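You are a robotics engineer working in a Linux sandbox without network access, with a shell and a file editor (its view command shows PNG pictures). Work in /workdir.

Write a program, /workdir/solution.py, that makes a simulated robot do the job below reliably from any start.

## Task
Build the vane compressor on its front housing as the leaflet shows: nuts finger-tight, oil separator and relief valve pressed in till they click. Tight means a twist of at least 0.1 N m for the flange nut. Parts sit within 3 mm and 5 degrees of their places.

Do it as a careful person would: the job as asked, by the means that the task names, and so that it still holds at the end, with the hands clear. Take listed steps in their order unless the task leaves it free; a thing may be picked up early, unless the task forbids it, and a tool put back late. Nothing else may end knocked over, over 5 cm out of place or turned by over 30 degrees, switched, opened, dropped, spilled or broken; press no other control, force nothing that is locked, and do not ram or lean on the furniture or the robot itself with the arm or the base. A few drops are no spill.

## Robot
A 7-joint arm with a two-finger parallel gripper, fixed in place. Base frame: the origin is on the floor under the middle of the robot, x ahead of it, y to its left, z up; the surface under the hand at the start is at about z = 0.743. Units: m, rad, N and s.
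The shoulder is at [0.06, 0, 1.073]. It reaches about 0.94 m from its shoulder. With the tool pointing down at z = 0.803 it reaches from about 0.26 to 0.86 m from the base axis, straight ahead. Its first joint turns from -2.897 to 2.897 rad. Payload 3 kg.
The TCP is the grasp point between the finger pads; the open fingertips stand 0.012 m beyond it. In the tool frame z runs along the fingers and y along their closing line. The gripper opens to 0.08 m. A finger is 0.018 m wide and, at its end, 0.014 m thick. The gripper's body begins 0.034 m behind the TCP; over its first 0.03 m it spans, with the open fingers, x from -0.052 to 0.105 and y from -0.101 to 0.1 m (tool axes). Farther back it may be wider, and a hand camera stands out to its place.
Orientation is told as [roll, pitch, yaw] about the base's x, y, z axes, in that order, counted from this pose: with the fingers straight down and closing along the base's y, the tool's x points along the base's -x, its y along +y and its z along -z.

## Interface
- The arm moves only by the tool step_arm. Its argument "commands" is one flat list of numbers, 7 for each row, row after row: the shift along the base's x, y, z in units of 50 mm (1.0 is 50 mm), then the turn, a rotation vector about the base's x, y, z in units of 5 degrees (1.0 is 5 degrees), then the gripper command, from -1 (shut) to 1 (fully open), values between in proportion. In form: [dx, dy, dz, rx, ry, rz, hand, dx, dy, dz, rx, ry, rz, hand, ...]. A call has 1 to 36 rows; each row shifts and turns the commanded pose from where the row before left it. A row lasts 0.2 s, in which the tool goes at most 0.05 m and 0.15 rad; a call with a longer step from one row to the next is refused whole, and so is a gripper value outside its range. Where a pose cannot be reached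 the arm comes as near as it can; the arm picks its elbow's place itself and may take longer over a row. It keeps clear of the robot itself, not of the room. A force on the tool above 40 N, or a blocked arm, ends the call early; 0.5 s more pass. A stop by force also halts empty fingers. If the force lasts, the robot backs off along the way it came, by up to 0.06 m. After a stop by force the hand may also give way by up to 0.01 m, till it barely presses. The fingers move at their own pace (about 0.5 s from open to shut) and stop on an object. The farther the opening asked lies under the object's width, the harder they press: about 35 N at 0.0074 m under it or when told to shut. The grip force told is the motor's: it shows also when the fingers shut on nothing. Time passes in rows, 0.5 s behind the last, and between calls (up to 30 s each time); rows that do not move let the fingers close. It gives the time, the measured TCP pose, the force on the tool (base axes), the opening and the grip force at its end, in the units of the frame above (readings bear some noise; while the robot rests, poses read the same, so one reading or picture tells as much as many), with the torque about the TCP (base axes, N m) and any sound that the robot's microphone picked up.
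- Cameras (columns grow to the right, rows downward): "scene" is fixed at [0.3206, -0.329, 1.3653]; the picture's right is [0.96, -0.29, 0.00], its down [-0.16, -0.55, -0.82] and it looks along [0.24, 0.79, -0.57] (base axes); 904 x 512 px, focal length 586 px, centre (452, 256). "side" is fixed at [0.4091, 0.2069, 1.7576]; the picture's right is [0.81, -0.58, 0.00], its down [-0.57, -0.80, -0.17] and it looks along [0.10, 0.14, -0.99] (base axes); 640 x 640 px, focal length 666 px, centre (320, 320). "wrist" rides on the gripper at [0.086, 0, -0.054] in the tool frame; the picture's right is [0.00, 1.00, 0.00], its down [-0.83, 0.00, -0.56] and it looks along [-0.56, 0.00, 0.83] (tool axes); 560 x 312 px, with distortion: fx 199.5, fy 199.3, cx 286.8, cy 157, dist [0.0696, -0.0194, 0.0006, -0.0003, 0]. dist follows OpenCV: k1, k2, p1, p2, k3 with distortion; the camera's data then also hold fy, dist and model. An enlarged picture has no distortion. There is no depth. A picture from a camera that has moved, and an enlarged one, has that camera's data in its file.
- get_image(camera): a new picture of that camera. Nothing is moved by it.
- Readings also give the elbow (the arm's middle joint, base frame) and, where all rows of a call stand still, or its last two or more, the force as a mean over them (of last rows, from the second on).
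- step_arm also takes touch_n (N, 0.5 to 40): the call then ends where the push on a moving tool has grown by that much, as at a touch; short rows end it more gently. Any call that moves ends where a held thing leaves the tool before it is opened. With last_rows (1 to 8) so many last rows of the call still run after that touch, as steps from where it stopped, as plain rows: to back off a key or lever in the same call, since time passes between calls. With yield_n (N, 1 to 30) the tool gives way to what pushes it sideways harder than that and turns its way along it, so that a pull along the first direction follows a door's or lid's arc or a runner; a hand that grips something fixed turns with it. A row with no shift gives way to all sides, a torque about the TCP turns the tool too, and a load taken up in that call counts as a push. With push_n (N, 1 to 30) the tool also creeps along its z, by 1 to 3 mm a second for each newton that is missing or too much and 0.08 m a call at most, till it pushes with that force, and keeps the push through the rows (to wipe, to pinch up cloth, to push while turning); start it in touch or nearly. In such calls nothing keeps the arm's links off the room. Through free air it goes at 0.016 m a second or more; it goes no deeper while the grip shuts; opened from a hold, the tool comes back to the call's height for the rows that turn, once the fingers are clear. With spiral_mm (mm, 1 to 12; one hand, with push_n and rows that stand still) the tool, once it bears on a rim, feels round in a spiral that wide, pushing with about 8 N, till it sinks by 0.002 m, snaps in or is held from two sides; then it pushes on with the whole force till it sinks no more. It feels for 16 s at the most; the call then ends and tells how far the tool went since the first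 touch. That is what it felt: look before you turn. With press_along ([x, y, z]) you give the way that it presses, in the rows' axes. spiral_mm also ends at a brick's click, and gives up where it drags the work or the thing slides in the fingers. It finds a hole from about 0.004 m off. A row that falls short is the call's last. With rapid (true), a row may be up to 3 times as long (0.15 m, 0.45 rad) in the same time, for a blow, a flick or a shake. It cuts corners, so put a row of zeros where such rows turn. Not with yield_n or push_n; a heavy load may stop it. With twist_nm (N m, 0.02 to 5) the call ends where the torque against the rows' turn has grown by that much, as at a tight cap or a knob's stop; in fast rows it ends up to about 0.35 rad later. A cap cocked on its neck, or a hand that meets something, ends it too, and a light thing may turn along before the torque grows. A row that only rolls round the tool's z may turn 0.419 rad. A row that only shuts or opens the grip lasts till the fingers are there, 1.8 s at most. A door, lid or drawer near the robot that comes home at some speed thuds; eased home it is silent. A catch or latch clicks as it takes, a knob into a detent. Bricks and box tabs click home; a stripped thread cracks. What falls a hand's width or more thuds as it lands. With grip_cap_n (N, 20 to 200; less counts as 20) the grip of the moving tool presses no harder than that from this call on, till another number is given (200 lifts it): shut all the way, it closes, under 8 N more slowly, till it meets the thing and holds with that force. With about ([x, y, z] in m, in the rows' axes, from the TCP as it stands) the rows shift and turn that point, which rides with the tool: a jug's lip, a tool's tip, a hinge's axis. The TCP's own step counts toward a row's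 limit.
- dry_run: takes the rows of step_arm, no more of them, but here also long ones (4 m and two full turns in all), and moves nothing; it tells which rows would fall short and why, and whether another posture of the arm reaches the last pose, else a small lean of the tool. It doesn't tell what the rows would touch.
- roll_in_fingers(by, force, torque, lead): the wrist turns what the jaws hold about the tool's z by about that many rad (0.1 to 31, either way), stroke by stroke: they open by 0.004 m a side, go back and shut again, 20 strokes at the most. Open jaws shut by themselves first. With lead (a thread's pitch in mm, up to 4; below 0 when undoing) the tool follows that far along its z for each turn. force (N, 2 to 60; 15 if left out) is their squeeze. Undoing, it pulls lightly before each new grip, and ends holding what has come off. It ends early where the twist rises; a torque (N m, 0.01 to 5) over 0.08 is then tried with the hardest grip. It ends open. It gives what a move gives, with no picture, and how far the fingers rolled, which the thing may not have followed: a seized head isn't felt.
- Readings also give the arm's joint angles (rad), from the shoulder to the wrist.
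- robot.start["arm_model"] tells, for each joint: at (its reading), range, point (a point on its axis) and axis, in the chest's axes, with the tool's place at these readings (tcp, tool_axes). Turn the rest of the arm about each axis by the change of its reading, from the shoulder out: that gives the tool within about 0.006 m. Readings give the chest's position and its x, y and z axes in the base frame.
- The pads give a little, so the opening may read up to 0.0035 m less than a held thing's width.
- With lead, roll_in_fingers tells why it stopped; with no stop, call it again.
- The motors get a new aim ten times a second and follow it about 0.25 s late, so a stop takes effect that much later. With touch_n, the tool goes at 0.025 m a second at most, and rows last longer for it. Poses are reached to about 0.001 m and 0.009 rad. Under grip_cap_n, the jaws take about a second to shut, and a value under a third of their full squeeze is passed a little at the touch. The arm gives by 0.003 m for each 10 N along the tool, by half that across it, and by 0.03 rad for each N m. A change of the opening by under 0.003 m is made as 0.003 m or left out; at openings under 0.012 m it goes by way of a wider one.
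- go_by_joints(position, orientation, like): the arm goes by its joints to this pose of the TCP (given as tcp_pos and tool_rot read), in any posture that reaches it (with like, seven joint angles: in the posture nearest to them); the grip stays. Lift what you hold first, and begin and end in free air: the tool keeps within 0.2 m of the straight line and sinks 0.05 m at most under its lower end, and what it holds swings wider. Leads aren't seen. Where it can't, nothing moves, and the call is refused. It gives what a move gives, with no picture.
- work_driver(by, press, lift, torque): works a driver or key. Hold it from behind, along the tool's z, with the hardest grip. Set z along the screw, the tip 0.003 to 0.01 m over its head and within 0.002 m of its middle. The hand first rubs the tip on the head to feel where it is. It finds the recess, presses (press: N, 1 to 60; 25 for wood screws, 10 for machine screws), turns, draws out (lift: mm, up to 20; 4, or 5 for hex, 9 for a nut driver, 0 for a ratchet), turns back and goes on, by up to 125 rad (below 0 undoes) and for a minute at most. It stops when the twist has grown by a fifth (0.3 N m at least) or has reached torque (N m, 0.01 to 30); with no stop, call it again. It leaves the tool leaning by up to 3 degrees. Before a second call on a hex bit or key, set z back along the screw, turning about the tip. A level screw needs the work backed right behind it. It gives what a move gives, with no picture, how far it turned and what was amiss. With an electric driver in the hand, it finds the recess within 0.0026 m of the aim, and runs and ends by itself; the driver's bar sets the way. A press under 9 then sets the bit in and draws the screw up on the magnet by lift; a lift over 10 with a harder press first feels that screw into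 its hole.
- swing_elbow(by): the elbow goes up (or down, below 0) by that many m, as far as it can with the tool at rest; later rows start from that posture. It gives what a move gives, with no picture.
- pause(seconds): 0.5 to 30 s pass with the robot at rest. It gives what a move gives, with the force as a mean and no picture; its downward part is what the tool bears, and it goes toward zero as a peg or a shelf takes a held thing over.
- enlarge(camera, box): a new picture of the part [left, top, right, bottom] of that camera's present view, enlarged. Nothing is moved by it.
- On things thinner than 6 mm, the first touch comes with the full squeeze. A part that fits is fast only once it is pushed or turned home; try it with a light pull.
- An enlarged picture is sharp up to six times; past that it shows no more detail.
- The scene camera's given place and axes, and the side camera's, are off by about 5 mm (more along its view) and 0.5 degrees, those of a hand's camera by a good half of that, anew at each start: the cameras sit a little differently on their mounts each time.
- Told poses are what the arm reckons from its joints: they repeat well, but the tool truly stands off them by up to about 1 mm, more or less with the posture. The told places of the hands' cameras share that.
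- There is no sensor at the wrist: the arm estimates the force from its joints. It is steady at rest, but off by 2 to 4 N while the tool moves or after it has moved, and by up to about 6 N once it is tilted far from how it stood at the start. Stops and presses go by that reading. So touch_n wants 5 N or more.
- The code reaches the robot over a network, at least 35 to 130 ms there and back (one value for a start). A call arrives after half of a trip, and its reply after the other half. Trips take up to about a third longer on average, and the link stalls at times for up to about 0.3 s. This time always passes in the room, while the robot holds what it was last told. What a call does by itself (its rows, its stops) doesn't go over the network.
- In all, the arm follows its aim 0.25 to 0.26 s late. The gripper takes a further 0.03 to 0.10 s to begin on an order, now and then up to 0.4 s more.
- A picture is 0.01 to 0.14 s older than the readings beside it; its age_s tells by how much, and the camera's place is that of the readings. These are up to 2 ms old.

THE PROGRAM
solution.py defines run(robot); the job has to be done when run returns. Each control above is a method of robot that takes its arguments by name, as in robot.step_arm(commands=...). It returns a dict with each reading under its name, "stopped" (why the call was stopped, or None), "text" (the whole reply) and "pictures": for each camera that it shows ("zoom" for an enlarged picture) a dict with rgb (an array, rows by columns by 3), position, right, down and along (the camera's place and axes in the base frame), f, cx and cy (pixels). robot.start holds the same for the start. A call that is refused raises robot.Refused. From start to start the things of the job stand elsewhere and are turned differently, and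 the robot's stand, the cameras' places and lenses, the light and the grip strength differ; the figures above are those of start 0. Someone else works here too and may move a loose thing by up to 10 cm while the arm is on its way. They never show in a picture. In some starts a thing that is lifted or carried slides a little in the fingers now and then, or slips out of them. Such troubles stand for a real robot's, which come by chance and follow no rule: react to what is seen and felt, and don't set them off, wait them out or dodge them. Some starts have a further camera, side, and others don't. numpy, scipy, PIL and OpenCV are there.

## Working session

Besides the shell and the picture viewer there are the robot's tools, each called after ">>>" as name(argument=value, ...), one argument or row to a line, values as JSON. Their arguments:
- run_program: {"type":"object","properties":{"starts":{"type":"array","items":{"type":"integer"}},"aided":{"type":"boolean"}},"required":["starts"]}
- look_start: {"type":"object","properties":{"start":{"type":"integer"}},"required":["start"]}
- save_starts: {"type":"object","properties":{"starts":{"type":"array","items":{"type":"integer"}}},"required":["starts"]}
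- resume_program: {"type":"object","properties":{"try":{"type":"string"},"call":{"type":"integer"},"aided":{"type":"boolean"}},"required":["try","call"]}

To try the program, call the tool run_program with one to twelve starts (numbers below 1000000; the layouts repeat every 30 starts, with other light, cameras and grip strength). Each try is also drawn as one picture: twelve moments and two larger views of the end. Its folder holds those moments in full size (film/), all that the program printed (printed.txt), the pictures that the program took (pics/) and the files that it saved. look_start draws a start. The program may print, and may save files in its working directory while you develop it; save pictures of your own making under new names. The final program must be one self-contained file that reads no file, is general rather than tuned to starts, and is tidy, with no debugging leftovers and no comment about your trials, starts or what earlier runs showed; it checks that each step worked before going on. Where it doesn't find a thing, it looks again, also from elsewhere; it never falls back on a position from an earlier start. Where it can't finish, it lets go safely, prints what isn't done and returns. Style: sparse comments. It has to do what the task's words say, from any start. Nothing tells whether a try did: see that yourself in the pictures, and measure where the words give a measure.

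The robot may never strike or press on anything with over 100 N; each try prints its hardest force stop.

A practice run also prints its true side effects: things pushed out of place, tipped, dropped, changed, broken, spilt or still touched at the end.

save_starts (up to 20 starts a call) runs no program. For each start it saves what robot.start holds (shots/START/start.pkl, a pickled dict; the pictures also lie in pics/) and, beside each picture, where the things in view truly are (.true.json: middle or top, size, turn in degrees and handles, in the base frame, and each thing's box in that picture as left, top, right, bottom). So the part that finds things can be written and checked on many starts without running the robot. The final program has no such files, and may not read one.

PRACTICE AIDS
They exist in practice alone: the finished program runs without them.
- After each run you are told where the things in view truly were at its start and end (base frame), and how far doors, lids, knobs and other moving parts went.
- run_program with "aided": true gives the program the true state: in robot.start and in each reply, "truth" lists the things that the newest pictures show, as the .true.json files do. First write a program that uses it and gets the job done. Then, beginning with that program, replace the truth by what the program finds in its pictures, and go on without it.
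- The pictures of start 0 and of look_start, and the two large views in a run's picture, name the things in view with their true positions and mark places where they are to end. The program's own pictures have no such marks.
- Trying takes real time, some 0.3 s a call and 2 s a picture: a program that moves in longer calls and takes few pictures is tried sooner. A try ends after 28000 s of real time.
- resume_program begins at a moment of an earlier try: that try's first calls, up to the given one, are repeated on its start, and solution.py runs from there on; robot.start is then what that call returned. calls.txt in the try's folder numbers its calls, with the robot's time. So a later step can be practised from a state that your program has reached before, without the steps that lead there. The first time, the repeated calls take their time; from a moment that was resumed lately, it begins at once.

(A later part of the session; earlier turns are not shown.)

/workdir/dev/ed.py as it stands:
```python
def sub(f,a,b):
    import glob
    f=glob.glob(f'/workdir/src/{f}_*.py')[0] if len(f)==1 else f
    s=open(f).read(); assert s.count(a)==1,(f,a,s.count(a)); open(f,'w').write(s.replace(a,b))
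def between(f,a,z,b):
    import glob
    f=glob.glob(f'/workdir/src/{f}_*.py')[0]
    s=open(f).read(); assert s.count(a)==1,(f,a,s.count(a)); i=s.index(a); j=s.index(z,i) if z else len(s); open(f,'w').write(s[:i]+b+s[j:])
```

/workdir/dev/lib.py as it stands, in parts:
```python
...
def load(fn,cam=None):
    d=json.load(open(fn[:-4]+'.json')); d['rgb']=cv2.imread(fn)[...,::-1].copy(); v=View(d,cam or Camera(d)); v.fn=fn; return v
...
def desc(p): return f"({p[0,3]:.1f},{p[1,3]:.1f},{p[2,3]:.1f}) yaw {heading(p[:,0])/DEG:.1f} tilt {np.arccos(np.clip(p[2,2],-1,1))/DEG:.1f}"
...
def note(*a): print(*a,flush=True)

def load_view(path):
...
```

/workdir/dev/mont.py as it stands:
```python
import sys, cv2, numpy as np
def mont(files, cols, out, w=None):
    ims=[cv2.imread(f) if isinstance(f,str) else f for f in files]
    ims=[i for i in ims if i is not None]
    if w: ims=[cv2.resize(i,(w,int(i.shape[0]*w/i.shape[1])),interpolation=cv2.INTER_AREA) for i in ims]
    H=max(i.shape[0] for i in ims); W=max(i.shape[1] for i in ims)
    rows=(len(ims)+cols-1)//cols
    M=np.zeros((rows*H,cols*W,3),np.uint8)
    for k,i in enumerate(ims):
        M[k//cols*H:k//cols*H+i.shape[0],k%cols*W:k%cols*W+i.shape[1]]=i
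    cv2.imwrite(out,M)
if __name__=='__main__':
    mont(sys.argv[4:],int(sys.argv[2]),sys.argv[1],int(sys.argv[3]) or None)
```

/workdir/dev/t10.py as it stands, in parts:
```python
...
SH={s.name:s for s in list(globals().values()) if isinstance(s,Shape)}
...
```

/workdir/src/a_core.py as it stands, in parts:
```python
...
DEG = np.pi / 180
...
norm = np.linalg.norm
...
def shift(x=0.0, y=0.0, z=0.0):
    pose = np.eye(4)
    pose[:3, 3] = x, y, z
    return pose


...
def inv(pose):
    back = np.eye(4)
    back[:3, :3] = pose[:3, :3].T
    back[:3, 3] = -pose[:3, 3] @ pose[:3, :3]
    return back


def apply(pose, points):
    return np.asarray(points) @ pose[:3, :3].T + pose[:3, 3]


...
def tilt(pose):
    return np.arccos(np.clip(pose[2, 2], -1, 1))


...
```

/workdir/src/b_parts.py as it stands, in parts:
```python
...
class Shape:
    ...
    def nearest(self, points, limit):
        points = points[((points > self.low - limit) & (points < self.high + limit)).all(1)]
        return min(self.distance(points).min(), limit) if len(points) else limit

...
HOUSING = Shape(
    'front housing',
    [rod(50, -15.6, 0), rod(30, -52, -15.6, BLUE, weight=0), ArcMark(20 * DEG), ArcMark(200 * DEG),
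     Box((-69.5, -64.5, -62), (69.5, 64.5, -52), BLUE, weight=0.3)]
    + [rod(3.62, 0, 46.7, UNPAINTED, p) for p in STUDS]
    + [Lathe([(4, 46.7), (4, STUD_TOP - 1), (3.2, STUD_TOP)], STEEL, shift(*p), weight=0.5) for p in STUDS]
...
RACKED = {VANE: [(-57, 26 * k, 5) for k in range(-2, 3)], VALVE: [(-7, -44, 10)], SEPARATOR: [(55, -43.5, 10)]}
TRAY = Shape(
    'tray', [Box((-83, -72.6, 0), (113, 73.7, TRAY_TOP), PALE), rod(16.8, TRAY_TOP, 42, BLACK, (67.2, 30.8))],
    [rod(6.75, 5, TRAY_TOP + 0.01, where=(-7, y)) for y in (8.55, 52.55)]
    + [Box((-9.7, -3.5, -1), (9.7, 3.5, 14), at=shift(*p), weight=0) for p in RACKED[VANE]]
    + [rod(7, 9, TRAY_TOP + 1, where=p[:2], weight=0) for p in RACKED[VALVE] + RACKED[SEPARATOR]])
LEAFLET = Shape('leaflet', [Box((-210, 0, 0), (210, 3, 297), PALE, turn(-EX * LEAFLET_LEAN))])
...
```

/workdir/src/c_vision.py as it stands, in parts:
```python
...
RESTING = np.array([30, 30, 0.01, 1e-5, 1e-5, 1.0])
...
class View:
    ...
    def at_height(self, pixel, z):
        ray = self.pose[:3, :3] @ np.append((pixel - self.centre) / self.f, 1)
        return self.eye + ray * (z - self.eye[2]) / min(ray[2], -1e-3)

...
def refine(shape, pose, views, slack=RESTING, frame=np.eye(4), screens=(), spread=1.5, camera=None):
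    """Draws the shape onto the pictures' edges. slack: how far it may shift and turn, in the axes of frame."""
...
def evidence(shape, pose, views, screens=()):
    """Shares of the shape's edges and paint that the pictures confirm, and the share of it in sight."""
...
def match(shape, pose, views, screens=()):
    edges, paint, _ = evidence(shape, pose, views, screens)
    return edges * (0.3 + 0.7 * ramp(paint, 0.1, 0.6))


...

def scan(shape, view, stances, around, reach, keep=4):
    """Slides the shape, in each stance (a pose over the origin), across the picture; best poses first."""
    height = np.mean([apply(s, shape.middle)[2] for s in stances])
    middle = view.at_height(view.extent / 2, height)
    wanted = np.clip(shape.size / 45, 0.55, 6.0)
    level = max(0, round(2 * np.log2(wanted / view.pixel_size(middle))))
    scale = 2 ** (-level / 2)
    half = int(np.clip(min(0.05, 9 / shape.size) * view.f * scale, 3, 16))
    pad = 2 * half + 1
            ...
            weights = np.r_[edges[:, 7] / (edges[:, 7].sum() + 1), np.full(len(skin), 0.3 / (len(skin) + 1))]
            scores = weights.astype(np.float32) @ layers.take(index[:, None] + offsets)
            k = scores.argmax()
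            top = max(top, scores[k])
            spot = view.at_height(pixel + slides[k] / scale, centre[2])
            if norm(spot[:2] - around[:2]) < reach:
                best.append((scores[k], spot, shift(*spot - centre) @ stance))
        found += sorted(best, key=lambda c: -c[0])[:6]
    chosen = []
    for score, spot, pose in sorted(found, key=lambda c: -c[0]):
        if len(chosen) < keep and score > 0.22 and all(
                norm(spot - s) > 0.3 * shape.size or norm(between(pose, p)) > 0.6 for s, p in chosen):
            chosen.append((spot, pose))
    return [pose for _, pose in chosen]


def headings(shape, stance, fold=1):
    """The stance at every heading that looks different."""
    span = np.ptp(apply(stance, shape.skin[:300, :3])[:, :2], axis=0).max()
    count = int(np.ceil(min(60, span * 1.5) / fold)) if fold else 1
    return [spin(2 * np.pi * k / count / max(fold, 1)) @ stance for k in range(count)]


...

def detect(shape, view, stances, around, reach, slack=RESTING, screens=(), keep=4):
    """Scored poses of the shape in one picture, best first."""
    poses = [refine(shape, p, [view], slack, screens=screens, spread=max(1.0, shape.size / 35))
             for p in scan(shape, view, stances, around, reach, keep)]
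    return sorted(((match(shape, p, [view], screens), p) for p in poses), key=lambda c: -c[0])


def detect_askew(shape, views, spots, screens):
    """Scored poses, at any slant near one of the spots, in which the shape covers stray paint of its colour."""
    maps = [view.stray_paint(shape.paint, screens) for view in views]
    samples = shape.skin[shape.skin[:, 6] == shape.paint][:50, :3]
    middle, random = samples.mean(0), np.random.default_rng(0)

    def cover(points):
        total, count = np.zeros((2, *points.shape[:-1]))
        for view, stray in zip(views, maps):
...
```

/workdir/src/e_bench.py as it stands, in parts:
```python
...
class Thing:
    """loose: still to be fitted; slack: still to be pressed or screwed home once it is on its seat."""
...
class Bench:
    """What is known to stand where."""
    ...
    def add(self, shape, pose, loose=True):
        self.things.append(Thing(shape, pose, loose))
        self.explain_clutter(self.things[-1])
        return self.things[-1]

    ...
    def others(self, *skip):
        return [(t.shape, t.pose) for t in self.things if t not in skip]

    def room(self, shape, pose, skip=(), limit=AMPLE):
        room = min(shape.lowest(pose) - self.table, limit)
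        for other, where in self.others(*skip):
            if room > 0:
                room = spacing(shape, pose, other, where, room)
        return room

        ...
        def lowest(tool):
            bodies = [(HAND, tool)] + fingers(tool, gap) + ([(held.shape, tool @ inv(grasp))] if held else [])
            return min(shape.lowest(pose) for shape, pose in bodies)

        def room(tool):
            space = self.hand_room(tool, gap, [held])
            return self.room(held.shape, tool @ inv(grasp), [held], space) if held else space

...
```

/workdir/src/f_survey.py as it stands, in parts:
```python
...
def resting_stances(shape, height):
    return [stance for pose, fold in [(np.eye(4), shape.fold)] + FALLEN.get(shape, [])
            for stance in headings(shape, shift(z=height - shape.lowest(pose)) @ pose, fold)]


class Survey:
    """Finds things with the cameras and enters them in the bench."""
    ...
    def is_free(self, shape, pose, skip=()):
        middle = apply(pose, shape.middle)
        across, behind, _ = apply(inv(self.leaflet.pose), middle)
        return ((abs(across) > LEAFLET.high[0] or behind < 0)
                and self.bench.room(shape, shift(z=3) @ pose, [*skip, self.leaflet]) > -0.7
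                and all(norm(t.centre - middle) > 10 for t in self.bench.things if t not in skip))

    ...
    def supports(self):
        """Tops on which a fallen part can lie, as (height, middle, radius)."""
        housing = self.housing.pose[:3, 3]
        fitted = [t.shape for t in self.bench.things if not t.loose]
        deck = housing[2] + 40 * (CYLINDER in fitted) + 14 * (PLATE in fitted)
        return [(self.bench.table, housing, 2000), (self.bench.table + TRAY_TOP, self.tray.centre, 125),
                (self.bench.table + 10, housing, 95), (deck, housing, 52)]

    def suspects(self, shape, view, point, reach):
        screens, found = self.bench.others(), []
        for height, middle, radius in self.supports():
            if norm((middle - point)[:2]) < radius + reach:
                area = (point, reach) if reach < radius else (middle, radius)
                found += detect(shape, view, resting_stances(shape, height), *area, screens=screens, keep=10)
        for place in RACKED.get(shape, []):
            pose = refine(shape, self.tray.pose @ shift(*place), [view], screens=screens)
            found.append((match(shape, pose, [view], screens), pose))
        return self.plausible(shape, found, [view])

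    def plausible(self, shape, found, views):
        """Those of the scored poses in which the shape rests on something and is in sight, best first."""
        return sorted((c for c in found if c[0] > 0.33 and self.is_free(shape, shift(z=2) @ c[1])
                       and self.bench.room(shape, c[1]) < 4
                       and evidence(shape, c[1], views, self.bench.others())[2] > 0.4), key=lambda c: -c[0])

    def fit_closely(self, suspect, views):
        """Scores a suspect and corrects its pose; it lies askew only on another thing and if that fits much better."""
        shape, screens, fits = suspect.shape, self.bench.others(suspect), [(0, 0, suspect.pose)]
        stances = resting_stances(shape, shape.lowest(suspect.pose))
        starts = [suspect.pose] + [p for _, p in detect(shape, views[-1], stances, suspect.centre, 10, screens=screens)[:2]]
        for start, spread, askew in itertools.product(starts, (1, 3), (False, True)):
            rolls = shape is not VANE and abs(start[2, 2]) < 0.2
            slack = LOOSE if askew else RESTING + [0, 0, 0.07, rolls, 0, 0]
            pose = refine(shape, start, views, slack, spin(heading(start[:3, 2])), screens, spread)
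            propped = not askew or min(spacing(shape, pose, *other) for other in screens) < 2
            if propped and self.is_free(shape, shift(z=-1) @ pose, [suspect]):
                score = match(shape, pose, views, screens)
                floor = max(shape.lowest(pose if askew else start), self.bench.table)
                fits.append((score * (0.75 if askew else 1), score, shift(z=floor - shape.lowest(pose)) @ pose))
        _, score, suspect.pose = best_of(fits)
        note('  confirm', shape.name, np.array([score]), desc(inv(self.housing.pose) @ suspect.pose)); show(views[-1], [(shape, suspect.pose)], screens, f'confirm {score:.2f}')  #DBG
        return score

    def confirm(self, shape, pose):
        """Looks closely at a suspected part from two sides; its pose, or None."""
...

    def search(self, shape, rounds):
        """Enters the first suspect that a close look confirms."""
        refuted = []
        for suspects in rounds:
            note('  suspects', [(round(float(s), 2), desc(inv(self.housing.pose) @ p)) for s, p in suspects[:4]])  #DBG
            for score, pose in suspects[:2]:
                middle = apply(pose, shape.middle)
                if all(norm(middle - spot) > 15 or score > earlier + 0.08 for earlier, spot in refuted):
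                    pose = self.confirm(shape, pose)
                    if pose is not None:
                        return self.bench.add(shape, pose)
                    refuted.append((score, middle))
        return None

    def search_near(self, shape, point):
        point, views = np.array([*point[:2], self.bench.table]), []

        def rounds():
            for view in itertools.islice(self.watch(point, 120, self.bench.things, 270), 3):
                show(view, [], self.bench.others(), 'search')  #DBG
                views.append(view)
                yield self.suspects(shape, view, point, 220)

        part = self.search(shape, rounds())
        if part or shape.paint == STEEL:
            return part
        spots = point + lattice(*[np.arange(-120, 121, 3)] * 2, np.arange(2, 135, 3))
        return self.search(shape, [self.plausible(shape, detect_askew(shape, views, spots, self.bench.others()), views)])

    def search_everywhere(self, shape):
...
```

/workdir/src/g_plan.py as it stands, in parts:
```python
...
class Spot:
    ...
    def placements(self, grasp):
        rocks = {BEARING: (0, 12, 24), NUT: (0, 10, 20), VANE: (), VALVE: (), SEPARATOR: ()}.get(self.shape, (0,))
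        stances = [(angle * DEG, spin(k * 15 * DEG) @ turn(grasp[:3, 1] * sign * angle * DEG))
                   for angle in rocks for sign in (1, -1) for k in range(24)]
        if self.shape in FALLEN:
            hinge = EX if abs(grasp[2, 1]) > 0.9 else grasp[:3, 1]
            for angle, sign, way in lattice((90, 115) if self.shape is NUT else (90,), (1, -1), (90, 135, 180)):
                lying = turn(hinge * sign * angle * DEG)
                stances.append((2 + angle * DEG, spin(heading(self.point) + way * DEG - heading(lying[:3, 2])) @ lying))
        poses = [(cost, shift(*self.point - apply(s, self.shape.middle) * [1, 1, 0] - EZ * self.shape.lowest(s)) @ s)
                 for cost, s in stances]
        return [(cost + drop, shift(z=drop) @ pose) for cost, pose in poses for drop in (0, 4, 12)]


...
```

View /tmp/m.png

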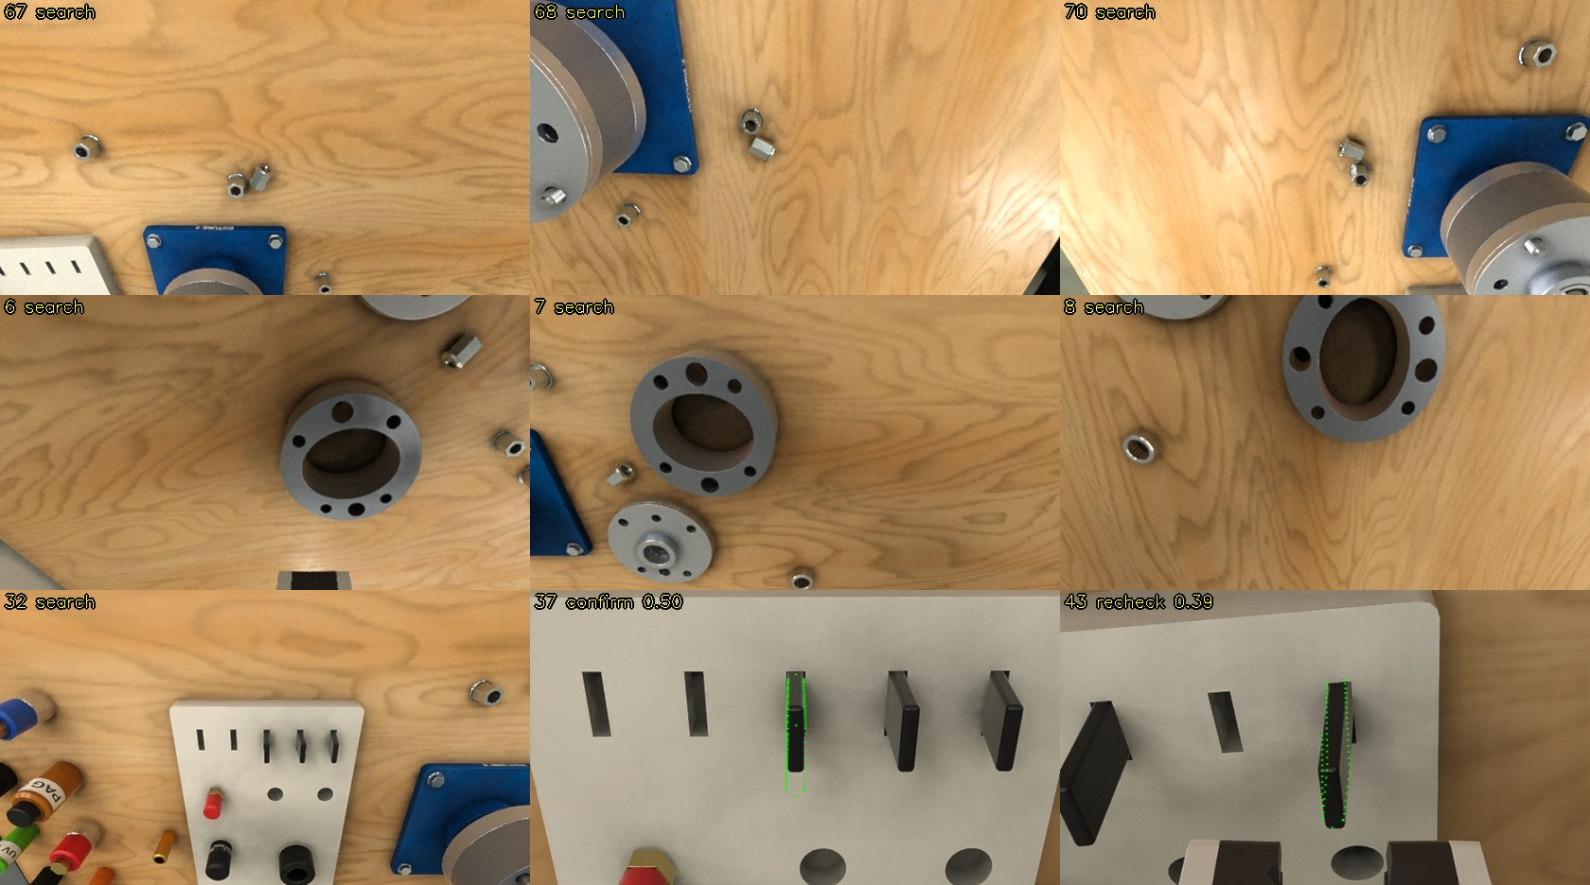

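```bash
cd /workdir/dev && cat > /tmp/e.py <<'EOF'
from ed import *
sub('c', 'def scan(shape, view, stances, around, reach, keep=4):', 'def scan(shape, view, stances, around, reach):')
between('c', "    chosen = []\n", "def headings", '''    chosen = []
    for score, spot, pose in sorted(found, key=lambda c: -c[0]):
        rivals = [p for s, p in chosen if norm(spot - s) < 0.3 * shape.size]
        if score > 0.22 and len(rivals) < 4 and all(norm(between(pose, p)) > 0.6 for p in rivals):
            chosen.append((spot, pose))
            yield pose


''')
between('c', "def detect(shape", "def detect_askew", '''def detect(shape, view, stances, around, reach, slack=RESTING, screens=(), keep=4, allowed=lambda pose: True):
    """Scored poses of the shape in one picture, best first."""
    poses = [refine(shape, p, [view], slack, screens=screens, spread=max(1.0, shape.size / 35))
             for p in itertools.islice(filter(allowed, scan(shape, view, stances, around, reach)), keep)]
    return sorted(((match(shape, p, [view], screens), p) for p in poses), key=lambda c: -c[0])


''')
between('f', "    def suspects(self", "    def fit_closely", '''    def displaceable(self, shape):
        """Loose things that a falling part of this shape may have knocked away."""
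        return [t for t in self.bench.things if t.loose and t.shape.size < 60 < shape.size]

    def suspects(self, shape, view, point, reach):
        """Scored poses in which a lost part may lie; those on the bare table count more."""
        screens, found = self.bench.others(*self.displaceable(shape)), []
        for height, middle, radius in self.supports():
            if norm((middle - point)[:2]) < radius + reach:
                area = (point, reach) if reach < radius else (middle, radius)
                fits = detect(shape, view, resting_stances(shape, height), *area, screens=screens, keep=12,
                              allowed=lambda pose: self.is_borne(shape, pose) and self.is_plausible(shape, pose, [view]))
                found += [(score * (1 if height == self.bench.table else 0.7), pose) for score, pose in fits]
        for place in RACKED.get(shape, []):
            pose = refine(shape, self.tray.pose @ shift(*place), [view], RESTING / 100, screens=screens)
            found.append((match(shape, pose, [view], screens), pose))
        return [(score, pose) for score, pose in found if self.is_plausible(shape, pose, [view])]

    def is_borne(self, shape, pose):
        under = np.append(apply(pose, shape.middle)[:2], shape.lowest(pose) - 1.5) + np.outer([-5, 5], pose[:3, 2] * [1, 1, 0])
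        return under[0, 2] < self.bench.table or any(
            other.nearest(apply(inv(where), under), 1) < 0 for other, where in self.bench.others())

    def is_plausible(self, shape, pose, views):
        """Whether a part in this pose touches something, cuts into nothing and is in sight."""
        skip = self.displaceable(shape)
        return (self.is_free(shape, shift(z=2) @ pose, skip) and self.bench.room(shape, pose) < 4
                and evidence(shape, pose, views, self.bench.others(*skip))[2] > 0.5)

''')
sub('f', """        shape, screens, fits = suspect.shape, self.bench.others(suspect), [(0, 0, suspect.pose)]
""", """        shape, skip = suspect.shape, [suspect] + self.displaceable(suspect.shape)
        screens = self.bench.others(*skip)
        fits = [(0, match(shape, suspect.pose, views, screens), suspect.pose)]
""")
sub('f', "self.is_free(shape, shift(z=-1) @ pose, [suspect])", "self.is_free(shape, shift(z=-1) @ pose, skip)")
between('f', "    def search(self", "    def search_near", '''    def search(self, shape, rounds):
        """Enters the first suspect that a close look confirms."""
        refuted = []
        for suspects in rounds:
            known = len(refuted)
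            note('  suspects', [(round(float(s), 2), desc(inv(self.housing.pose) @ p)) for s, p in sorted(suspects, key=lambda c: -c[0])[:4]])  #DBG
            for score, pose in sorted(suspects, key=lambda c: -c[0]):
                middle = apply(pose, shape.middle)
                fresh = all(norm(middle - spot) > 15 or score > earlier + 0.08 for earlier, spot in refuted)
                if fresh and score > 0.28 and len(refuted) < known + 2:
                    pose = self.confirm(shape, pose)
                    if pose is not None:
                        return self.bench.add(shape, pose)
                    refuted.append((score, middle))
        return None

''')
sub('f', """        return self.search(shape, [self.plausible(shape, detect_askew(shape, views, spots, self.bench.others()), views)])
""", """        found = detect_askew(shape, views, spots, self.bench.others())
        return self.search(shape, [[(score, pose) for score, pose in found if self.is_plausible(shape, pose, views)]])
""")
sub('g', "(1, -1), (90, 135, 180)):", "(1, -1), (90, -90)):")
EOF
PYTHONPATH=. python3 /tmp/e.py; cat > t26.py <<'EOF'
from t10 import *
import lib
lib.note=lambda *a:None; lib.show=lambda *a:None
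for arg in sys.argv[1:]:
    run,name,ns=arg.split(':'); shape=[s for s in SH.values() if s.name.endswith(name)][0]
    d=glob.glob(f'/workdir/runs/{run}')[0]; table=pickle.load(open(d+'/ck00.pkl','rb'))['table']
    for n in map(int,ns.split(',')):
        v,_,screens=load_view(glob.glob(d+f'/v{n:03d}*.pkl')[0])
        b=Bench(); b.table=table; b.things=[Thing(s,p,s not in (HOUSING,TRAY,LEAFLET) and norm((p-screens[0][1])[:2,3])>60) for s,p in screens]
        S=Survey(None,b); S.housing,S.leaflet,S.tray=b.things[:3]; t=time.time()
        found=sorted(S.suspects(shape,v,v.at_height(v.extent/2,table),220),key=lambda c:-c[0]); out=[]; seen=[]
        for s,p in found:
            m=apply(inv(S.housing.pose)@p,shape.middle)
            if s>.24 and all(norm(m-q)>15 for q in seen): seen.append(m); out.append(f'{s:.2f}({m[0]:.0f},{m[1]:.0f},{m[2]+62:.0f})t{tilt(p)/DEG:.0f}')
        print(run,name,n,f'{time.time()-t:.0f}s',*out[:4],flush=True)
EOF
(python3 t26.py 026_start14:nut:67,68,70 026_start10:cylinder:6,7,8 026_start1:vane:32,34,44,45 024_start0:vane:24 025_start6:vane:49 025_start13:vane:61 > /tmp/a.txt 2>&1 & python3 t26.py 024_start9:nut:75,76,84,86 024_start11:nut:49,66,71,76 025_start6:nut:98,101,104 025_start6:separator:161,165,168,169 > /tmp/b.txt 2>&1; wait); cat /tmp/a.txt /tmp/b.txt
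```

```text
026_start14 nut 67 10s 0.43(-46,-120,8)t93 0.26(-109,-8,9)t180
026_start14 nut 68 11s 0.48(-45,-121,8)t94 0.28(-73,-308,8)t94
026_start14 nut 70 10s 0.47(-45,-120,8)t93 0.36(47,-61,19)t180 0.32(109,-50,9)t180 0.27(-64,41,19)t180
026_start10 cylinder 6 6s 0.84(-217,-73,20)t0
026_start10 cylinder 7 5s 0.78(-217,-72,20)t0
026_start10 cylinder 8 1s 0.85(-218,-72,20)t0
026_start1 vane 32 5s 0.68(209,-92,25)t0
026_start1 vane 34 4s 0.72(209,-92,25)t0 0.36(160,-92,38)t0
026_start1 vane 44 5s 0.26(158,-99,26)t90
026_start1 vane 45 4s 0.80(157,-92,20)t0 0.35(161,-92,38)t0
024_start0 vane 24 5s 0.38(207,-34,25)t0 0.26(182,58,20)t90
025_start6 vane 49 4s 0.68(212,-141,20)t0 0.48(211,-125,38)t0 0.42(225,-109,25)t0 0.35(434,-57,8)t90
025_start13 vane 61 5s 0.62(437,-52,20)t0 0.55(210,-65,20)t90 0.36(209,-65,38)t0 0.35(221,-81,25)t0
024_start9 nut 75 21s 0.31(-48,-55,18)t93 0.29(60,-57,18)t94
024_start9 nut 76 18s 0.52(47,-248,8)t93 0.34(49,-57,18)t94 0.28(-60,-57,18)t93
024_start9 nut 84 11s 0.29(-73,140,8)t94 0.28(60,-57,18)t94 0.27(-48,-58,18)t94 0.26(-11,24,125)t180
024_start9 nut 86 14s 0.52(47,-247,8)t93 0.34(49,-57,18)t94 0.29(-21,-48,124)t93
024_start11 nut 49 12s 0.54(-63,-130,8)t94 0.34(-14,-83,9)t180
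024_start11 nut 66 2s 0.60(-78,-232,8)t94 0.29(-14,-81,9)t180 0.27(112,-126,9)t180 0.25(2,-75,8)t94
024_start11 nut 71 2s 0.44(-75,-233,8)t94 0.27(112,-126,9)t180 0.26(-13,-79,9)t180
024_start11 nut 76 2s 0.60(-75,-231,8)t94 0.28(113,-126,9)t180 0.25(-13,-80,9)t180
025_start6 nut 98 6s 0.48(52,-141,8)t93 0.31(62,-61,18)t94
025_start6 nut 101 8s 0.52(52,-141,8)t94 0.43(132,-105,26)t94 0.42(136,-73,26)t93 0.36(-48,-62,19)t180
025_start6 nut 104 9s 0.53(52,-141,8)t93 0.26(119,-121,26)t93 0.26(169,-127,26)t93
025_start6 separator 161 4s 0.49(252,-30,29)t90 0.49(433,-40,11)t90 0.40(413,-45,22)t0 0.33(456,78,11)t90
025_start6 separator 165 4s 0.66(219,-159,11)t90 0.31(202,-144,22)t0
025_start6 separator 168 2s
025_start6 separator 169 2s 0.59(135,-226,11)t90 0.29(137,-209,22)t0 0.27(120,-209,11)t90
```

```bash
cd /workdir && ls && ls src dev && wc -l src/*.py && cat dev/build.sh
```

```text
__pycache__
dev
pics
runs
shots
solution.py
src
start0
dev:
b.sh
brief.py
build.sh
debug.py
drop.py
ed.py
g1.py
g2.py
g3.py
g4.py
g5.py
geo.py
lib.py
log.sh
mont.py
resume.py
show.sh
survey_data.py
t1.py
t10.py
t11.py
t12.py
t13.py
t14.py
t15.py
t16.py
t17.py
t18.py
t19.py
t2.py
t20.py
t21.py
t22.py
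t23.py
t24.py
t25.py
t26.py
t3.py
t4.py
t5.py
t6.py
t7.py
t8.py
t9.py
x0.py
x1.py
x2.py

src:
a_core.py
b_parts.py
c_vision.py
d_arm.py
e_bench.py
f_survey.py
g_plan.py
h_job.py
    90 src/a_core.py
   267 src/b_parts.py
   329 src/c_vision.py
   229 src/d_arm.py
   121 src/e_bench.py
   314 src/f_survey.py
   212 src/g_plan.py
   467 src/h_job.py
  2029 total
#!/bin/bash
# build.sh [final | extra overlay files]
cd /workdir
if [ "$1" = final ]; then cat src/*.py | grep -v '#DBG$' > solution.py; else cat src/*.py dev/debug.py "$@" > solution.py; fi
python3 -m py_compile solution.py && wc -l solution.py
```

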